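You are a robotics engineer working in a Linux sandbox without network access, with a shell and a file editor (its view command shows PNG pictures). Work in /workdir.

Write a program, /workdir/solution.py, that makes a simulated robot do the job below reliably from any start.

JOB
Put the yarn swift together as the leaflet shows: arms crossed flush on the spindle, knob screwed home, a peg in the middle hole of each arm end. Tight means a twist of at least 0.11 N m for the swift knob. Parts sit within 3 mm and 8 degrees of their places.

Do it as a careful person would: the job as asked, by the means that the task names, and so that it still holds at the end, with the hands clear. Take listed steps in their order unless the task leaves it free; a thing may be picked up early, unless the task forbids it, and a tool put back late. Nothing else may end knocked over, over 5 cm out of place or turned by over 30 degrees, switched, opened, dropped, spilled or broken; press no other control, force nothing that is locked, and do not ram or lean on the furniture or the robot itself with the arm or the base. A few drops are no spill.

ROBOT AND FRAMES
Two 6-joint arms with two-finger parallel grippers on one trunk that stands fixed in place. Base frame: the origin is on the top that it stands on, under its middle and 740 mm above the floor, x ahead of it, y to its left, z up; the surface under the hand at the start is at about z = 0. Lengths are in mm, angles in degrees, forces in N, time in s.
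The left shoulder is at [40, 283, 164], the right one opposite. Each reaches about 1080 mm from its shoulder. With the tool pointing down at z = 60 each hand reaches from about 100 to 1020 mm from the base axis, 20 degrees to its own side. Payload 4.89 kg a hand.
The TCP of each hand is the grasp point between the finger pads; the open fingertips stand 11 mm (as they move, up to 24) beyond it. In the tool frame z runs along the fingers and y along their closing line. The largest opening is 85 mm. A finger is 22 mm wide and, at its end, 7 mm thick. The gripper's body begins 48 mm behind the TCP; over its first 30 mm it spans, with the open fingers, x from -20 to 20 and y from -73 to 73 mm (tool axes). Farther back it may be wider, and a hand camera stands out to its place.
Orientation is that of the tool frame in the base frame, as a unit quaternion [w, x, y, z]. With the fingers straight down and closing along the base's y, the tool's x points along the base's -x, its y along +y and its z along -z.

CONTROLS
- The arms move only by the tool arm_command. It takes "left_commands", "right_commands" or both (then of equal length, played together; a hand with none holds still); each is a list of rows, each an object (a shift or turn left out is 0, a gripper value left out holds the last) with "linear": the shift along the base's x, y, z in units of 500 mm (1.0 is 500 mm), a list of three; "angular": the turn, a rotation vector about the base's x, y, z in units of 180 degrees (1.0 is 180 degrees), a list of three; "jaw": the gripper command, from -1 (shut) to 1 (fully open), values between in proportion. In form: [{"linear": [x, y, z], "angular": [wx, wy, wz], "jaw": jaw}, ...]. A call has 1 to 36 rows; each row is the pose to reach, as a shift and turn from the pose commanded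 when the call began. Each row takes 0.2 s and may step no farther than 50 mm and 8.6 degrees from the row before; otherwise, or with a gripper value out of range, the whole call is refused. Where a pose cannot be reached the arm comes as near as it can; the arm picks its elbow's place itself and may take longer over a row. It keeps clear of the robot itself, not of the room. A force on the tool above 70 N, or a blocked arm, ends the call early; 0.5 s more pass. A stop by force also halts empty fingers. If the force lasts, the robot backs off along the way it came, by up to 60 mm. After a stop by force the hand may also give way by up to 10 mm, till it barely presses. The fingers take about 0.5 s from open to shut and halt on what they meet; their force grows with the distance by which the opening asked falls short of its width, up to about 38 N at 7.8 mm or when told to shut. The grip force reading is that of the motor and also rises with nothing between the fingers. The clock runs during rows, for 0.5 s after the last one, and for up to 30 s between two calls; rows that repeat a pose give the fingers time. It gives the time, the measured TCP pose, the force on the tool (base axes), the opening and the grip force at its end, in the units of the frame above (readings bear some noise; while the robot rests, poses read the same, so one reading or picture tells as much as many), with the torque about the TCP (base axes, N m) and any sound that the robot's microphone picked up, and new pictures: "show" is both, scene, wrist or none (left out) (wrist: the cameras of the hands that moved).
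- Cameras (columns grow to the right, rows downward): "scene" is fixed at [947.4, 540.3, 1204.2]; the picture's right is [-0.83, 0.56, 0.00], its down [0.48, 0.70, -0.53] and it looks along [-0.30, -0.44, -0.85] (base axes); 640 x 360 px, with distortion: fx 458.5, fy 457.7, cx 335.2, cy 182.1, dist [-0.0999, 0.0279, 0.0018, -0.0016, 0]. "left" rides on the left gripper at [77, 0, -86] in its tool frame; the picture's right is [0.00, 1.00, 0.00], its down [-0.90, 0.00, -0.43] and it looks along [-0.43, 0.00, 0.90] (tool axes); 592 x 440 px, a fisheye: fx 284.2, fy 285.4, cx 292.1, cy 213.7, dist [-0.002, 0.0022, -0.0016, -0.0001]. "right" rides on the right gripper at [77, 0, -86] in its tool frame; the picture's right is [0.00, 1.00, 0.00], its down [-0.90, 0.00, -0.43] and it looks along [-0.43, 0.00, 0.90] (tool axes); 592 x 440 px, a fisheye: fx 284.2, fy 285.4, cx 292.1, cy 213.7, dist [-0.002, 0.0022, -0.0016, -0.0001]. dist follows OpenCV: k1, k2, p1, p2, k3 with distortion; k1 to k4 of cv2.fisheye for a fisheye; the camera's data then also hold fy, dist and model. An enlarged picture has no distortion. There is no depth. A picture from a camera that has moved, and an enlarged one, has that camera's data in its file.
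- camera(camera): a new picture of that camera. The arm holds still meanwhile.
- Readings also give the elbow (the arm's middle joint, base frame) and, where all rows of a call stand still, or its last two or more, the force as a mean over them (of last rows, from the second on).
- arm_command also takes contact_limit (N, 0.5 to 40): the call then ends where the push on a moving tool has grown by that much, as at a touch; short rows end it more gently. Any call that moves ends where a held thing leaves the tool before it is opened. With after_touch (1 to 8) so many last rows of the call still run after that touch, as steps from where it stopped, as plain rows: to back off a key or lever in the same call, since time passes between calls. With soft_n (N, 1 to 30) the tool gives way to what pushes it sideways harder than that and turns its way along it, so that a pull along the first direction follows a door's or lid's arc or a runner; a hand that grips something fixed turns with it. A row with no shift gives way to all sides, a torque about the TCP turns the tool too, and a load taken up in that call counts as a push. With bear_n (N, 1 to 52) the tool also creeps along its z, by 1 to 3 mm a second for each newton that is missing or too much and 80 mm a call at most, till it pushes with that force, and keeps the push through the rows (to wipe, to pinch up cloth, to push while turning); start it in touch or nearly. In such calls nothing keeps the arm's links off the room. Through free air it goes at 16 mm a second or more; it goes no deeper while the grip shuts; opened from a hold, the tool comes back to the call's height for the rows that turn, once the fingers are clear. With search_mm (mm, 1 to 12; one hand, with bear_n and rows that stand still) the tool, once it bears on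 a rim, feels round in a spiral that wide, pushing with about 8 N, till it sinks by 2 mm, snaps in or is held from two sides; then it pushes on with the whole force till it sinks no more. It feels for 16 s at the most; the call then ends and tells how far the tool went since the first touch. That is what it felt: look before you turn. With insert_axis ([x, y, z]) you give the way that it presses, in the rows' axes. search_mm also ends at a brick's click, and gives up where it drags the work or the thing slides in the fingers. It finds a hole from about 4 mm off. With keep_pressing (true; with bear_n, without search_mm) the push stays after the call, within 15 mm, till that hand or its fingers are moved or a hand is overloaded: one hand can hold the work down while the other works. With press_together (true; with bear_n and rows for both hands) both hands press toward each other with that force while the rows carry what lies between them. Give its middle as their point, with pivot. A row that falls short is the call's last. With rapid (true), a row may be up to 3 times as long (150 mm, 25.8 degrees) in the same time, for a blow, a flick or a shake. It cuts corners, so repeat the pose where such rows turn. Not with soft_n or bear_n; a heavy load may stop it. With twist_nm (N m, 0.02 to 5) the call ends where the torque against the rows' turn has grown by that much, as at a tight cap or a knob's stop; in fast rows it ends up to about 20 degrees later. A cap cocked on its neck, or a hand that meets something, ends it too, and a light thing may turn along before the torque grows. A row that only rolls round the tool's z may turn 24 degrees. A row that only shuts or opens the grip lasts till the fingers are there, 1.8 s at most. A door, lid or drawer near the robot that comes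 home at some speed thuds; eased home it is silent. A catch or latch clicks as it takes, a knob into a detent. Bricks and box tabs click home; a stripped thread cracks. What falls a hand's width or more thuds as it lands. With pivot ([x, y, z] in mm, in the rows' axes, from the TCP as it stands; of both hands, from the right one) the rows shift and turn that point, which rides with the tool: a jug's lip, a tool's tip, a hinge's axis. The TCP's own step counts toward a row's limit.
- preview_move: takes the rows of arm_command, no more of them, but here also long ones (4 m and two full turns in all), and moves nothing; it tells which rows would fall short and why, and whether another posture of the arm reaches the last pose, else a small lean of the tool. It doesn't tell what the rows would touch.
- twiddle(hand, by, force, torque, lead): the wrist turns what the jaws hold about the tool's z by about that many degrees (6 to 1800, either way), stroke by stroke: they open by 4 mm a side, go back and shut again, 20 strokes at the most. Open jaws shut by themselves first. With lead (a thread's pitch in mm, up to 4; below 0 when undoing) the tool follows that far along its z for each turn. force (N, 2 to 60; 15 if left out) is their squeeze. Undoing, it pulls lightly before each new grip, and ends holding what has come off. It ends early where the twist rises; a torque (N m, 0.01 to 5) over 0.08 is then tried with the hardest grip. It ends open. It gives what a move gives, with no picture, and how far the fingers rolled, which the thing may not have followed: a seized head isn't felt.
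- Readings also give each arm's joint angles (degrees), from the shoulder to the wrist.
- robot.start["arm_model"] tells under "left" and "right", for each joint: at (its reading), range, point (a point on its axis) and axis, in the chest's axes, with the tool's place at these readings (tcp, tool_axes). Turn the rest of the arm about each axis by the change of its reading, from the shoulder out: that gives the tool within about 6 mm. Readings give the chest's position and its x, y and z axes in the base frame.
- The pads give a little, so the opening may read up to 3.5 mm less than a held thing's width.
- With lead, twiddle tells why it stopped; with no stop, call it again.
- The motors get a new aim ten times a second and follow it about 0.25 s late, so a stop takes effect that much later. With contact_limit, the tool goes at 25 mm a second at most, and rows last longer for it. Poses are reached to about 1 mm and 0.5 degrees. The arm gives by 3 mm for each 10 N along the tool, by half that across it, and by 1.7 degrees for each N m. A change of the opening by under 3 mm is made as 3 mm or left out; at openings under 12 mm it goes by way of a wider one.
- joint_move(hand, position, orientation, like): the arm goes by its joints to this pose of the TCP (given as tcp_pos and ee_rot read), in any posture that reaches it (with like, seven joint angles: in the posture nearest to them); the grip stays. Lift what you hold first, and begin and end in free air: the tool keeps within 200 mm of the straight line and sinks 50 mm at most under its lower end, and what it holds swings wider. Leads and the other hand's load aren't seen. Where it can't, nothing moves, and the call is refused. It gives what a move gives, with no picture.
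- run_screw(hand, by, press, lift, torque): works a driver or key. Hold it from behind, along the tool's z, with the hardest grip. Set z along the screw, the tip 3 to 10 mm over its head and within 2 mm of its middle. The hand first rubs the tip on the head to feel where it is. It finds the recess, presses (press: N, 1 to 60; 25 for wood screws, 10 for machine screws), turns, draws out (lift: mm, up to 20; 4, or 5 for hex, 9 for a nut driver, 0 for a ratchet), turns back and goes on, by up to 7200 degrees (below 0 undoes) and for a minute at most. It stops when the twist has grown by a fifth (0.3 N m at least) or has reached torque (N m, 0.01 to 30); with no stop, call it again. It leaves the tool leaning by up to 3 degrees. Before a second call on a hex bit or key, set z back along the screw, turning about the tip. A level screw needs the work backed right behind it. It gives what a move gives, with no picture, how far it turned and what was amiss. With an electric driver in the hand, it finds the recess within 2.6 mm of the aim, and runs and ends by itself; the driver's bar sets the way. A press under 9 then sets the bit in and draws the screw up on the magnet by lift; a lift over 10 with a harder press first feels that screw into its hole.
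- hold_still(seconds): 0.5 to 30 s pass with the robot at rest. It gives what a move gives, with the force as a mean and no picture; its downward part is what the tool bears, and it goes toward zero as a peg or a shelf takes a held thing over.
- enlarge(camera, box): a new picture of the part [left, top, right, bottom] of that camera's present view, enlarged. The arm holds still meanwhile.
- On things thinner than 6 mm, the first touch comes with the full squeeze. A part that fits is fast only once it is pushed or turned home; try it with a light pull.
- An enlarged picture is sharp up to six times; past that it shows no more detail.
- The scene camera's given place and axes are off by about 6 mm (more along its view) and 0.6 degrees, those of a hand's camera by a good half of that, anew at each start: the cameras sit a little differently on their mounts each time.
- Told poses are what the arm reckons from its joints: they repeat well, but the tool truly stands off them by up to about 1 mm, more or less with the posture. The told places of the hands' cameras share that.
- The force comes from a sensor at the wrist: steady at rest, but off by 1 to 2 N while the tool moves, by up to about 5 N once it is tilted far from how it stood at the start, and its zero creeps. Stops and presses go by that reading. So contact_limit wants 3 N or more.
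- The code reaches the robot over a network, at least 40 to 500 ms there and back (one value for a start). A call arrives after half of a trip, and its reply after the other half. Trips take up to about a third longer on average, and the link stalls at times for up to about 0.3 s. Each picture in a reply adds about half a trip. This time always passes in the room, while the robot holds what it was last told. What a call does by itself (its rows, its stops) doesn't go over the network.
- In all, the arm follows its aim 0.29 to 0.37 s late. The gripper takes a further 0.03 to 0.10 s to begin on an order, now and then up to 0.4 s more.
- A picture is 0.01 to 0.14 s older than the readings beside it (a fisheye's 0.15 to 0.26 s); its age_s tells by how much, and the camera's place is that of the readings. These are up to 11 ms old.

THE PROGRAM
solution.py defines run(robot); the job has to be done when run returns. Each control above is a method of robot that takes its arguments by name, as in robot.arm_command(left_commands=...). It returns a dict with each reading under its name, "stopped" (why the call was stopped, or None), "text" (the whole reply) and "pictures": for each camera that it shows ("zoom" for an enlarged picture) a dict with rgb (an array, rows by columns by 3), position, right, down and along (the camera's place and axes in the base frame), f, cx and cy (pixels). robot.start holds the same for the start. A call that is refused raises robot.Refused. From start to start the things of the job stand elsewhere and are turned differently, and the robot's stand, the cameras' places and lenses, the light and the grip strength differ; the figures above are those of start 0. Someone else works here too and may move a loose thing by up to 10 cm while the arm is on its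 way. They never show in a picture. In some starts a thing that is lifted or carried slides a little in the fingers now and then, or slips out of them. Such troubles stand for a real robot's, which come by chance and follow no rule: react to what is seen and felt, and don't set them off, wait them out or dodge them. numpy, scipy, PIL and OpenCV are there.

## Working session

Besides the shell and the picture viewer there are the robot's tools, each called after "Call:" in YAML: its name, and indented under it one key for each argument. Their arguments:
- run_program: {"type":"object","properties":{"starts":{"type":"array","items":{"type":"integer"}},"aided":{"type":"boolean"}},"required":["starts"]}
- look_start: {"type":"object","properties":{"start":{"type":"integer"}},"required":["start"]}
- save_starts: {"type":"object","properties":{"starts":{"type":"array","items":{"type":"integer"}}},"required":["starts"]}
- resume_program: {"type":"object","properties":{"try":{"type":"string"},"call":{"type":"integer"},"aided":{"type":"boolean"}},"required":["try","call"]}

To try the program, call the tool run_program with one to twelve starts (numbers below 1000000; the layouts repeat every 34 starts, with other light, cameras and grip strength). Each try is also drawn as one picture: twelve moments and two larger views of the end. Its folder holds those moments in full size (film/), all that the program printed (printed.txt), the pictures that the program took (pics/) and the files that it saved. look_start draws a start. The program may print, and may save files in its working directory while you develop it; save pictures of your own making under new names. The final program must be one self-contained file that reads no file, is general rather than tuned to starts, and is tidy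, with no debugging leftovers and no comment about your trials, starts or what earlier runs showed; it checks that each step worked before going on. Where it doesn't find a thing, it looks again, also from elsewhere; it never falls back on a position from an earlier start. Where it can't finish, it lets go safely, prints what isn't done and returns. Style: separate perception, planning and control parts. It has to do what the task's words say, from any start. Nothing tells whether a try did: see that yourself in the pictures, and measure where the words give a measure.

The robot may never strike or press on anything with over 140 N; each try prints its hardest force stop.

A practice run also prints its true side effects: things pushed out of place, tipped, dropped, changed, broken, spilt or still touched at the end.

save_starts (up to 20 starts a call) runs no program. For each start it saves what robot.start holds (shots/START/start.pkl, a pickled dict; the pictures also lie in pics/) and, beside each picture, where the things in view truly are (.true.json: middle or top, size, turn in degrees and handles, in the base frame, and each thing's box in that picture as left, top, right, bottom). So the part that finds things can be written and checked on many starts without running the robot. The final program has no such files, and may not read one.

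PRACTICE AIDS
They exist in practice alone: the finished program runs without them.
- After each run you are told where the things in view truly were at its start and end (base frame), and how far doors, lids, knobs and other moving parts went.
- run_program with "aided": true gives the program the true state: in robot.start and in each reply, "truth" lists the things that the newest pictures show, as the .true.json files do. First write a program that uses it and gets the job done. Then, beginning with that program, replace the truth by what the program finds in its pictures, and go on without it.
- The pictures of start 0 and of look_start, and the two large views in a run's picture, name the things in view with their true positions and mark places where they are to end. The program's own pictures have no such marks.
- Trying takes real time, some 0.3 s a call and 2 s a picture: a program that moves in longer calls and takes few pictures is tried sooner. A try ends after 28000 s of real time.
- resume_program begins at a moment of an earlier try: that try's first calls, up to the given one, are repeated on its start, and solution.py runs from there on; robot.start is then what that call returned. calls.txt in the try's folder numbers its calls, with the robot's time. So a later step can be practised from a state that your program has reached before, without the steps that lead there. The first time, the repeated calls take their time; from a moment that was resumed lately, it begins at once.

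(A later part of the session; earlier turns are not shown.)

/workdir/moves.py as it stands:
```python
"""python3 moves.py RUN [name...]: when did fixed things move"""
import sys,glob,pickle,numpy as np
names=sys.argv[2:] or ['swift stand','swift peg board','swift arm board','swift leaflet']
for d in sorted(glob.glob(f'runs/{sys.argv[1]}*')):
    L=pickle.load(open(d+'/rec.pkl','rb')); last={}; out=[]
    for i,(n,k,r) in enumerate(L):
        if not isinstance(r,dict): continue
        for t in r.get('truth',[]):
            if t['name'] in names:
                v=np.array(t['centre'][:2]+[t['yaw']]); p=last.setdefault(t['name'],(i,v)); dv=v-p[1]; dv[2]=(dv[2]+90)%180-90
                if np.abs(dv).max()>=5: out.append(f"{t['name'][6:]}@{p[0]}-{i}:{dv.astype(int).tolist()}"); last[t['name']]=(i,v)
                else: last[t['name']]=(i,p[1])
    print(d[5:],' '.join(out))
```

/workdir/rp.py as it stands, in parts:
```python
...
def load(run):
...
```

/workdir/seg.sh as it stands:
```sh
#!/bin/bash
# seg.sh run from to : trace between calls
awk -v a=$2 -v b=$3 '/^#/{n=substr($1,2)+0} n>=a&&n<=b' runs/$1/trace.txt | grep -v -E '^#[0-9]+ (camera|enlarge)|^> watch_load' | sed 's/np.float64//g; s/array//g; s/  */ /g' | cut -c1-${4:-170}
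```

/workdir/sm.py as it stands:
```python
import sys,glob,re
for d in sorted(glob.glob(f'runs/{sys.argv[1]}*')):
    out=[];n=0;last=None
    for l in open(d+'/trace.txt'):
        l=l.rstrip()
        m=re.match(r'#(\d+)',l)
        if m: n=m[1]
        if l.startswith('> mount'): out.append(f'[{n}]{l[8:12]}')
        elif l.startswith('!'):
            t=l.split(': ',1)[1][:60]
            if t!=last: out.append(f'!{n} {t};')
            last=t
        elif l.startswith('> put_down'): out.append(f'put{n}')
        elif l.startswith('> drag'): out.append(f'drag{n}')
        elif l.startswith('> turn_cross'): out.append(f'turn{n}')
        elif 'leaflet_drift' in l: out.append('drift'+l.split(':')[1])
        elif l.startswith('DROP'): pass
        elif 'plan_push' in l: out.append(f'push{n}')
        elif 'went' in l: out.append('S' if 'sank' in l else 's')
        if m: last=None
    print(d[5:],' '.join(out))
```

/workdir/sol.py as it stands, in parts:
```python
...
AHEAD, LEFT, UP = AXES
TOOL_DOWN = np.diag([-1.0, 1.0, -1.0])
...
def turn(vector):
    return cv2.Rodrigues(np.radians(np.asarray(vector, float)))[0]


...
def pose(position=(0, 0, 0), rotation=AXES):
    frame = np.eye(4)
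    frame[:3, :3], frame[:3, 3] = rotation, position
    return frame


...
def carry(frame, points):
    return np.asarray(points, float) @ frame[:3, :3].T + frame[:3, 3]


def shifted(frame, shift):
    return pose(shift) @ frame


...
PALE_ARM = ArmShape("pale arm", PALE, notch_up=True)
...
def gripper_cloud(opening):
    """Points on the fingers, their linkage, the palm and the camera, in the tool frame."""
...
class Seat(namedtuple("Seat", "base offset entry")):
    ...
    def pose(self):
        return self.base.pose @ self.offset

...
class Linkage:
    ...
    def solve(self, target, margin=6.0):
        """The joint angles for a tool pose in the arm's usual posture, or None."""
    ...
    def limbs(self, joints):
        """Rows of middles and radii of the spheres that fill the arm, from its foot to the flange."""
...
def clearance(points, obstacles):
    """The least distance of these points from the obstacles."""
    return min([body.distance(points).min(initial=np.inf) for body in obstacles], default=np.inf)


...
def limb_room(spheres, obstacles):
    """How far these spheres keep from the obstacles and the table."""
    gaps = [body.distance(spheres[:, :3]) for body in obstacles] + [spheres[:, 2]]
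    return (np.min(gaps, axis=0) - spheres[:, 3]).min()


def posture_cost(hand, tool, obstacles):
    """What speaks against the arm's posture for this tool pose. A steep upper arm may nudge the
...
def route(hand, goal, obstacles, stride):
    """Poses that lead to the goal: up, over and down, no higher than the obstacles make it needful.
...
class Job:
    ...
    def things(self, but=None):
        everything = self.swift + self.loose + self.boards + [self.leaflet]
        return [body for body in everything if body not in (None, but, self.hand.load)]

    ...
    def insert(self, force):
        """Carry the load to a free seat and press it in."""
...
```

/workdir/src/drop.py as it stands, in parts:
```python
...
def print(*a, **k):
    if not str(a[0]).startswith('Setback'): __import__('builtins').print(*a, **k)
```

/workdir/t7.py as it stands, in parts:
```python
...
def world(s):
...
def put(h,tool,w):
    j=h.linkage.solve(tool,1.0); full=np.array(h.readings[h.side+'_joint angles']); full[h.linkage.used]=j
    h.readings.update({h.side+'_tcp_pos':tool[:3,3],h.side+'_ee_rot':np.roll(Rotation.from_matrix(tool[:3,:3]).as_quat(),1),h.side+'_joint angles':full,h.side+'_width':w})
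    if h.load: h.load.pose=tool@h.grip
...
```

```bash
cd /workdir && python3 sm.py 025 | cut -c1-600; python3 moves.py 025; ./seg.sh 025_start2 34 60 210 | grep -v "fit:"
```

```text
025_start15 [28]pale put46 [53]pale put71 [78]pale put96 [102]pale put120 [129]pale S
025_start16 [28]pale put46 [54]pale put72 [80]pale put98 [106]pale put124 [131]pale S
025_start2 [28]pale put48 !50 the left arm fell short of its aim; put50 !51 the left arm fell short of its aim; put51 !52 the left arm fell short of its aim; put52 !53 the left arm fell short of its aim; [55]pale turn73 !73 the arms cannot be turned; [73]pale turn91 !91 the arms cannot be turned; [91]pale turn109 !109 the arms cannot be turned; [109]pale turn127 !127 the arms cannot be turned;
025_start26 [28]pale put46 [55]pale put73 [83]pale put102 [109]pale put127 [136]pale put154 !156 the right arm fell short of its aim; put156 !157 the right arm fell short of its aim; put157 [166]pale put196 [207]pale put227 [234]pale !253 the pale arm slipped out of the fingers; [255]pale
025_start29 [28]pale !43 the pale arm is no longer where it was; [44]pale !58 the pale arm is no longer where it was; [59]pale !73 the pale arm is no longer where it was; [74]pale !88 the pale arm is no longer where it was; [89]pale !106 the pale arm is no longer where it was; [107]pale !124 the pale arm is no longer where it was; [125]pale !139 the pale arm is no longer where it was; [140]pale !154 the pale arm is no longer where it was; [155]pale !169 the pale arm is no longer where it was; [170]pale !184 the pale arm is no longer where it was; [185]pale !202 the pale arm is no longer where 
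025_start9 [28]pale put48 [52]pale put70 [78]pale put96 [106]pale put125 [134]pale S
025_start15 leaflet@34-56:[14, 0, 4]
025_start16 
025_start2 leaflet@48-49:[-88, 35, 28] leaflet@49-50:[122, 18, -16]
025_start26 leaflet@157-172:[-39, 7, -17] leaflet@196-197:[-10, 44, 18] leaflet@197-198:[59, 21, -15] leaflet@198-211:[11, 1, -2]
025_start29 
025_start9 leaflet@37-44:[29, -2, 6] leaflet@48-55:[38, -14, 10]
#35 t79.7 r n7 [510.4, -100.5, 205.1] j6=21.2 F[0.41, -0.08, 0.23] T[0.13, 0.07, 0.0] w85.1 g0.1 
 best: pale arm [ 485.24 -290.39 26.48] h1.3 t[-0. 0.2] o0.91 e0.96 n2242
 best: pale arm [ 485.53 -289.8 27.28] h1.3 t[0.5 0.1] o0.93 e0.91 n1001
 plan_grasp: left [ 380.6 -292.4 46. ] [([ 0., 0., -0.]), (-179.0)] direct False
> pick pale arm
#37 t86.1 r n17 [329.9, -245.1, 650.1] j6=8.5 F[-0.17, -0.69, 0.57] T[0.04, 0.07, -0.01] w85.1 g0.1 
#38 t92.0 l n23 [371.3, -193.3, 206.9] j6=-93.8 F[-0.3, 0.2, -0.3] T[-0.02, -0.04, -0.01] w44.5 g0.2 
#39 t94.5 l n8 [381.1, -293.3, 106.1] j6=-122.4 F[0.0, 0.04, -0.07] T[-0.06, -0.03, 0.0] w44.5 g0.1 
#41 t96.4 l n3 [381.9, -291.6, 93.8] j6=-123.0 F[-0.18, 0.08, -0.08] T[-0.02, -0.03, 0.01] w44.5 g0.1 
#42 t99.5 l n11 [381.2, -291.6, 49.3] j6=-123.1 F[-0.1, 0.46, 0.06] T[-0.08, -0.04, 0.01] w44.5 g0.1 
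#44 t101.5 l n3 [381.6, -292.2, 46.5] j6=-122.9 F[-0.06, 0.24, 0.02] T[0.0, -0.01, 0.01] w44.5 g0.1 
#45 t103.1 l n3 [381.7, -292.2, 46.6] j6=-122.9 F[-0.19, 0.37, 0.4] T[-0.06, -0.17, 0.0] w28.0 g31.9 
> lift 
#46 t105.4 l n7 [381.6, -291.8, 68.1] j6=-123.0 F[-0.27, 0.23, -1.46] T[-0.03, 0.07, -0.02] w28.0 g31.9 
 watch_load: [-104.51 -0.22 -19.64] h179.9 t[ 0.3 -2.9]
> put_down 
 plan_rest: [355.4 457.9 38.1] [([-66., -1., 0.]), (179.0)]
#49 t120.4 l n34 [154.8, 5.9, 323.8] j6=18.2 F[0.3, 0.0, 1.3] T[0.32, 0.06, -0.12] w28.0 g31.7 
#50 t123.8 l n22 [156.8, 164.6, 324.5] j6=-2.4 F[-0.3, -0.9, 1.5] T[0.47, -0.11, 0.08] w28.0 g31.6 ["left hand out of reach, approached as far as the arm can: row 12 (row 12: the arm would meet the robot's body
! put_down: the left arm fell short of its aim
! mount: the left arm fell short of its aim
> free_hand 
> put_down 
 plan_rest: [524.7 438. 38.2] [([-66., 1., 0.]), (1.0)]
#51 t129.7 l n34 [156.6, 164.8, 325.0] j6=-2.5 F[-0.2, -0.9, 1.5] T[0.47, -0.11, 0.07] w28.0 g31.4 ["left hand out of reach, approached as far as the arm can: row 2 (row 2: the arm can't take that pose from thi
! put_down: the left arm fell short of its aim
! free_hand: the left arm fell short of its aim
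> free_hand 
> put_down 
 plan_rest: [290.2 425.7 38.1] [([-18., 64., 0.]), (104.0)]
#52 t136.4 l n31 [156.3, 165.9, 324.8] j6=-4.0 F[-0.4, -1.0, 1.6] T[0.5, -0.12, 0.09] w28.0 g31.4 ["left hand out of reach, approached as far as the arm can: row 2 (row 2: the arm would meet the robot's body; s
! put_down: the left arm fell short of its aim
! free_hand: the left arm fell short of its aim
> free_hand 
> put_down 
 plan_rest: [230.2 505.7 38.1] [([-18., 64., 0.]), (104.0)]
#53 t145.5 l n33 [156.3, 165.9, 324.8] j6=-4.0 F[-0.4, -1.0, 1.5] T[0.49, -0.13, 0.09] w28.0 g31.9 ["left hand out of reach, approached as far as the arm can: row 2 (row 2: the arm can't take that pose from thi
! put_down: the left arm fell short of its aim
! free_hand: the left arm fell short of its aim
> free_hand 
#54 t147.8 l n34 [156.3, 166.2, 296.4] j6=-8.6 F[-0.3, -0.7, 1.4] T[0.44, -0.1, 0.09] w28.0 g31.9 
#55 t149.5 l n3 [155.9, 166.5, 296.9] j6=-8.7 F[0.91, -1.34, 3.7] T[0.41, -0.05, 0.09] w38.7 g0.1 
> mount pale arm
> survey 
#56 t153.4 l n15 [329.6, 244.8, 649.1] j6=8.4 F[-0.61, 0.44, 0.54] T[-0.05, -0.05, -0.02] w38.7 g0.0 
#57 t157.1 r n14 [580.0, -260.1, 369.8] j6=2.7 F[1.16, -0.17, 0.42] T[0.01, 0.13, 0.0] w85.1 g0.0 
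#59 t160.3 r n10 [509.2, -59.6, 369.9] j6=25.1 F[0.67, -0.17, 0.41] T[0.11, 0.07, 0.0] w85.1 g0.1 
 survey: stand [456 -5 0]; dark arm [ 486 -361 27]; knob [576 331 16]; peg [506 219 3]; peg [430 298 5]; peg [503 295 10]; peg [432 215 7]; board [504 249 0]; board [ 485 -323 0]; leaflet [312 28 0]
> survey 
```

```bash
cd /workdir && ./seg.sh 025_start29 34 46 210; ./seg.sh 025_start16 34 46 210 | grep fit;
```

```text
#35 t80.4 r n7 [528.1, -178.8, 204.8] j6=12.7 F[0.17, 0.81, 0.23] T[-0.01, -0.01, -0.02] w85.2 g0.1 
 best: pale arm [ 504.71 -322.43 27.08] h-6.0 t[-0. -0.] o0.88 e0.95 n2178
 best: pale arm [ 505.01 -322.31 27.19] h-5.9 t[ 0.1 -0. ] o0.87 e0.90 n958
 plan_grasp: left [ 400.6 -311.5 45.7] [([ 0., -0., 0.]), (174.0)] direct False
> pick pale arm
#37 t86.6 r n17 [330.2, -245.4, 650.3] j6=7.9 F[-0.6, 0.2, 0.79] T[-0.03, 0.01, 0.0] w85.2 g0.0 
#38 t93.0 l n23 [385.8, -192.6, 221.7] j6=-95.0 F[-0.3, 0.3, 0.5] T[-0.04, -0.04, 0.01] w43.7 g0.0 
#39 t95.6 l n9 [399.9, -311.4, 106.1] j6=-130.3 F[0.0, 0.17, 0.35] T[-0.09, -0.02, 0.0] w43.7 g0.0 
 fit: pale armx1 [ 504.55 -322.37 27.32] h-5.9 t[-0. 0.] o0.57 e0.85 n239
#41 t97.6 l n3 [400.0, -311.4, 93.7] j6=-130.3 F[-0.09, 0.29, 0.07] T[-0.06, -0.02, 0.0] w43.7 g0.0 
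#42 t100.7 l n11 [400.7, -312.0, 49.4] j6=-130.3 F[-0.31, 0.39, 0.58] T[-0.07, -0.04, 0.01] w43.7 g0.0 
 fit: pale armx1 [ 504.5 -322.97 27.31] h-6.0 t[-0.1 -0.5] o0.45 e0.65 n237
! pick: the pale arm is no longer where it was
! mount: the pale arm is no longer where it was
> free_hand 
#44 t103.6 l n8 [400.5, -311.9, 93.6] j6=-130.3 F[-0.18, 0.37, 0.16] T[-0.05, 0.0, -0.02] w43.7 g0.1 
> mount pale arm
> survey 
#45 t109.1 l n23 [344.6, 125.9, 531.6] j6=-13.1 F[-0.4, 0.0, 0.2] T[-0.01, -0.07, -0.01] w43.7 g0.1 
#46 t111.8 l n9 [330.2, 244.7, 649.2] j6=8.4 F[-0.79, 0.82, 0.5] T[-0.06, -0.05, -0.01] w43.7 g0.0 
 fit: pale armx1 [ 508.44 -325.72 27.42] h-5.8 t[-0. 0.] o0.97 e0.92 n250
 fit: pale armx1 [ 508.33 -325.82 27.51] h-5.8 t[-0. -0.1] o0.96 e0.88 n218
 fit: pale armx1 [ 507.95 -326.07 49.97] h-6.2 t[ 0. -2.5] o0.96 e0.66 n404
```

```bash
cd /workdir && cat > tmp/u6.py <<'E'
import sys; sys.path.insert(0,'/workdir')
import os; os.chdir('/workdir')
from cs import *
J=world(2); h=J.hand=J.hands[0]
part=[b for b in J.loose if b.shape is PALE_ARM][0]
t=pose((381.6,-291.8,68.1),turn(UP*-179)@TOOL_DOWN); h.load=part; part.pose=shifted(part.pose,22*UP); h.grip=inv(t)@part.pose; put(h,t,28)
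goal=pose((355.4,457.9,54),turn([-66,-1,0])@turn(UP*179)@TOOL_DOWN)
P=S.passable
def spy(hand,tools,ob):
    r=P(hand,tools,ob)
    if tools[len(tools)//2][0,3]>360 and tools[len(tools)//2][0,3]<375:
        cloud=np.vstack([gripper_cloud(28),carry(hand.grip,hand.load.shape.cloud)]); pts=np.vstack([carry(t,cloud) for t in tools])
        js=[hand.linkage.solve(t) for t in tools[::4]]
        print(round(tools[5][2,3]),r,[(b.shape.name,round(clearance(pts,[b]))) for b in ob if clearance(pts,[b])<b.shape.berth],min(round(limb_room(hand.linkage.limbs(j).wrist,ob)) for j in js if j is not None),sum(j is None for j in js),max(min(posture_cost(hand,t,ob),999) for t in tools[::4]).__round__())
    return r
S.passable=spy
r=route(h,goal,J.things(),25)
print(min(p[0,3] for p in r))
E
python3 tmp/u6.py | tail -22; ./seg.sh 025_start26 150 166 230 | grep -v "fit:"; ./seg.sh 025_start26 172 200 200 | grep -v "fit:" | cut -c1-130
```

```text
124 False [('stand', 1), ('peg', 0), ('leaflet', -71)] 73 0 9
134 False [('stand', 11), ('peg', -2), ('leaflet', -68)] 82 0 9
144 False [('peg', 0), ('leaflet', -68)] 90 0 9
154 False [('peg', 1), ('leaflet', -65)] 99 0 9
164 False [('peg', 5), ('leaflet', -60)] 108 0 9
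174 False [('peg', 14), ('leaflet', -58)] 118 0 9
184 False [('leaflet', -56)] 127 0 9
194 False [('leaflet', -53)] 134 0 9
204 False [('leaflet', -51)] 138 0 9
214 False [('leaflet', -48)] 143 0 9
224 False [('leaflet', -45)] 148 0 9
234 False [('leaflet', -41)] 153 0 9
244 False [('leaflet', -39)] 158 0 9
254 False [('leaflet', -36)] 163 0 9
264 False [('leaflet', -33)] 168 0 9
274 False [('leaflet', -30)] 173 0 9
284 False [('leaflet', -27)] 178 0 9
294 False [('leaflet', -24)] 183 0 9
304 False [('leaflet', -20)] 188 0 9
314 False [('leaflet', -17)] 195 0 9
324 False [('leaflet', -14)] 203 0 9
143.4853269380239
#150 t312.1 r n3 [525.3, -417.7, 28.4] j6=-18.5 F[0.2, 0.09, 0.09] T[-0.03, -0.01, 0.0] w44.5 g0.1 
#151 t313.6 r n3 [525.5, -417.6, 28.3] j6=-18.5 F[0.02, 0.02, 0.56] T[0.0, -0.14, -0.01] w27.9 g37.0 
> lift 
#152 t315.8 r n7 [526.0, -418.2, 50.0] j6=-18.6 F[-0.19, 0.1, -1.42] T[0.02, -0.17, -0.02] w27.9 g37.0 
 watch_load: [-104.58 -0.13 -18.5 ] h-0.1 t[179.5 13. ]
> put_down 
 plan_rest: [ 263.4 -283.8 40.5] [([67., 18., -0.]), (-165.0)]
#155 t327.4 r n27 [302.2, -303.4, 120.4] j6=83.9 F[-1.4, -1.0, -1.0] T[0.05, -0.03, -0.19] w27.9 g37.2 
#156 t329.0 r n10 [275.1, -284.7, 115.9] j6=96.4 F[30.6, 5.2, -20.8] T[0.58, -1.62, 0.43] w38.4 g37.3 ["right hand out of reach, approached as far as the arm can: row 4 (row 4: the arm would meet the robot's body; short by 3.0 mm 
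! put_down: the right arm fell short of its aim
! mount: the right arm fell short of its aim
> free_hand 
> put_down 
 plan_rest: [ 479. -182.3 59.8] [([57., 33., -0.]), (30.0)]
#157 t341.3 r n25 [435.6, -200.8, 119.6] j6=-30.2 F[-2.5, -1.6, 0.9] T[0.01, -0.02, -0.54] w27.9 g36.4 ['the right upper arm leant on something, up to 39 N']
! put_down: the right arm fell short of its aim
! free_hand: the right arm fell short of its aim
> free_hand 
> put_down 
 plan_rest: [ 356.5 -443.7 40. ] [([ 67., -18., 0.]), (-15.0)]
#158 t353.5 r n17 [356.1, -443.7, 56.6] j6=-75.4 F[0.09, 0.74, 0.04] T[0.23, 0.29, -0.16] w27.9 g37.0 ['the right upper arm leant on something, up to 5 N']
#159 t355.6 r n7 [356.1, -443.9, 43.5] j6=-74.7 F[0.61, 0.62, 2.79] T[0.68, 0.7, -0.31] w28.3 g37.0 
#160 t357.0 r n3 [355.9, -443.8, 42.5] j6=-74.7 F[0.67, 0.55, 2.96] T[0.63, 0.73, -0.32] w28.3 g37.2 
#161 t358.3 r n3 [356.2, -443.8, 41.6] j6=-74.6 F[0.62, 0.61, 2.96] T[0.66, 0.74, -0.36] w28.3 g36.7 
#162 t359.7 r n3 [356.3, -443.7, 40.9] j6=-74.6 F[0.89, 0.64, 3.09] T[0.64, 0.76, -0.36] w28.3 g36.6 
#163 t361.0 r n3 [356.3, -443.6, 40.4] j6=-74.6 F[0.9, 0.64, 3.15] T[0.68, 0.77, -0.35] w28.3 g36.8 
#164 t363.0 r n3 [356.2, -443.5, 40.2] j6=-74.6 F[-0.88, 1.03, -0.75] T[0.08, -0.09, -0.15] w40.0 g0.4 
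#165 t365.8 r n10 [345.5, -484.0, 55.8] j6=-78.5 F[-0.88, 1.08, -0.26] T[0.06, -0.07, -0.12] w40.0 g0.1 
#166 t368.1 r n8 [334.5, -525.4, 71.7] j6=-80.1 F[-0.81, 1.32, -0.19] T[0.03, -0.07, -0.15] w40.0 g0.1 
> mount pale arm
> survey 
#172 t385.9 l n20 [418.0, -191.7, 205.1] j6=48.7 F[-0.09, -0.68, 0.09] T[-0.03, -0.03, 0.04] w85.2 g0.0 
#174 t388.2 l n7 [417.9, -301.7, 205.1] j6=54.0 F[-0.28, -0.6, 0.37] T[0.01, -0.01, -0.02] w85.2 g0.2 
 best: pale arm [ 385.8 -415.56 14.17] h-33.4 t[ 75.2 -49.5] o0.40 e0.41 n1141
 best: pale arm [ 385.87 -421.41 10.04] h-33.2 t[100.7 -65.6] o0.49 e0.42 n631
> survey 
#176 t403.2 l n22 [329.6, 244.6, 649.7] j6=8.4 F[-0.45, 0.27, 0.24] T[0.02, -0.05, 0.02] w85.2 g0.0 
#177 t406.4 r n12 [464.4, -235.3, 399.8] j6=7.2 F[0.38, -0.17, 0.23] T[-0.04, -0.02, 0.0] w40.0 g0.1 
#179 t409.1 r n9 [465.4, -49.8, 400.6] j6=28.4 F[0.04, 0.2, 0.34] T[0.07, 0.05, 0.0] w40.0 g0.1 
 survey: stand [464 17 0]; pale arm [ 280 -352 11]; dark arm [ 526 -305 26]; knob [636 389 2]; peg [413 280 14]; peg [485 293 10];
#181 t415.0 r n13 [329.7, -244.9, 649.6] j6=8.2 F[-0.78, -0.3, 0.59] T[-0.06, -0.04, -0.01] w40.0 g0.0 
#182 t420.0 l n21 [304.8, -252.2, 205.7] j6=59.2 F[-0.06, -0.51, 0.04] T[0.0, 0.02, 0.02] w85.2 g0.1 
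#184 t422.3 l n7 [304.7, -361.6, 205.1] j6=63.3 F[-0.12, -0.55, 0.26] T[-0.02, 0.0, 0.01] w85.2 g0.1 
 best: pale arm [ 278.25 -352.86 12.97] h-33.5 t[ 37.1 -25.4] o0.83 e0.54 n1837
 best: pale arm [ 279.34 -351.76 9.35] h-33.4 t[159.4 -82.9] o0.99 e0.90 n593
 plan_grasp: left [ 191.7 -293.9 27.8] [([-0., 0., 0.]), (147.0)] direct False
> pick pale arm
#186 t437.6 l n23 [227.3, -314.6, 124.2] j6=-79.7 F[0.5, -0.9, 0.3] T[0.12, 0.04, 0.04] w44.5 g0.1 
#187 t440.9 l n13 [191.9, -294.1, 87.4] j6=-144.5 F[0.22, -0.34, 0.09] T[0.01, 0.05, 0.03] w44.5 g0.0 
#189 t442.5 l n3 [192.0, -292.5, 77.3] j6=-144.5 F[-0.14, -0.44, 0.32] T[0.05, -0.03, 0.01] w44.5 g0.1 
#190 t445.7 l n12 [191.5, -293.5, 30.7] j6=-144.6 F[0.01, -0.25, 0.37] T[0.07, 0.0, 0.03] w44.5 g0.1 
#192 t447.3 l n3 [191.4, -293.5, 28.3] j6=-144.5 F[-0.09, -0.31, 0.32] T[0.05, 0.01, 0.01] w44.5 g0.0 
#193 t448.9 l n3 [191.4, -293.5, 28.4] j6=-144.5 F[-0.18, -0.06, 1.01] T[0.12, 0.05, 0.01] w27.9 g37.1 
> lift 
#194 t451.0 l n7 [191.4, -293.4, 50.1] j6=-144.5 F[-0.05, -0.16, -1.19] T[0.05, 0.06, 0.0] w27.9 g36.8 
 watch_load: [-105.38 -0.15 -18.35] h-180.0 t[-100. -149.1]
> put_down 
 plan_rest: [437.6 466.6 41.2] [([-49., 49., 0.]), (135.0)]
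#197 t464.0 l n34 [73.4, 92.6, 320.4] j6=-31.7 F[-1.6, 0.4, -1.9] T[-0.16, -0.24, 0.11] w27.9 g36.6 
#198 t469.2 l n22 [280.8, 376.0, 320.6] j6=35.6 F[-3.0, 2.2, -2.5] T[-0.17, -0.15, 0.42] w27.9 g36.8 ['the left upper arm leant on
#199 t474.6 l n23 [437.4, 466.7, 56.7] j6=94.2 F[-3.06, 3.35, -3.18] T[-0.16, 0.01, 0.6] w27.9 g36.8 
#200 t476.7 l n7 [437.1, 466.5, 43.8] j6=94.0 F[-3.14, 3.41, -2.61] T[-0.22, 0.01, 0.64] w27.9 g37.0 
```

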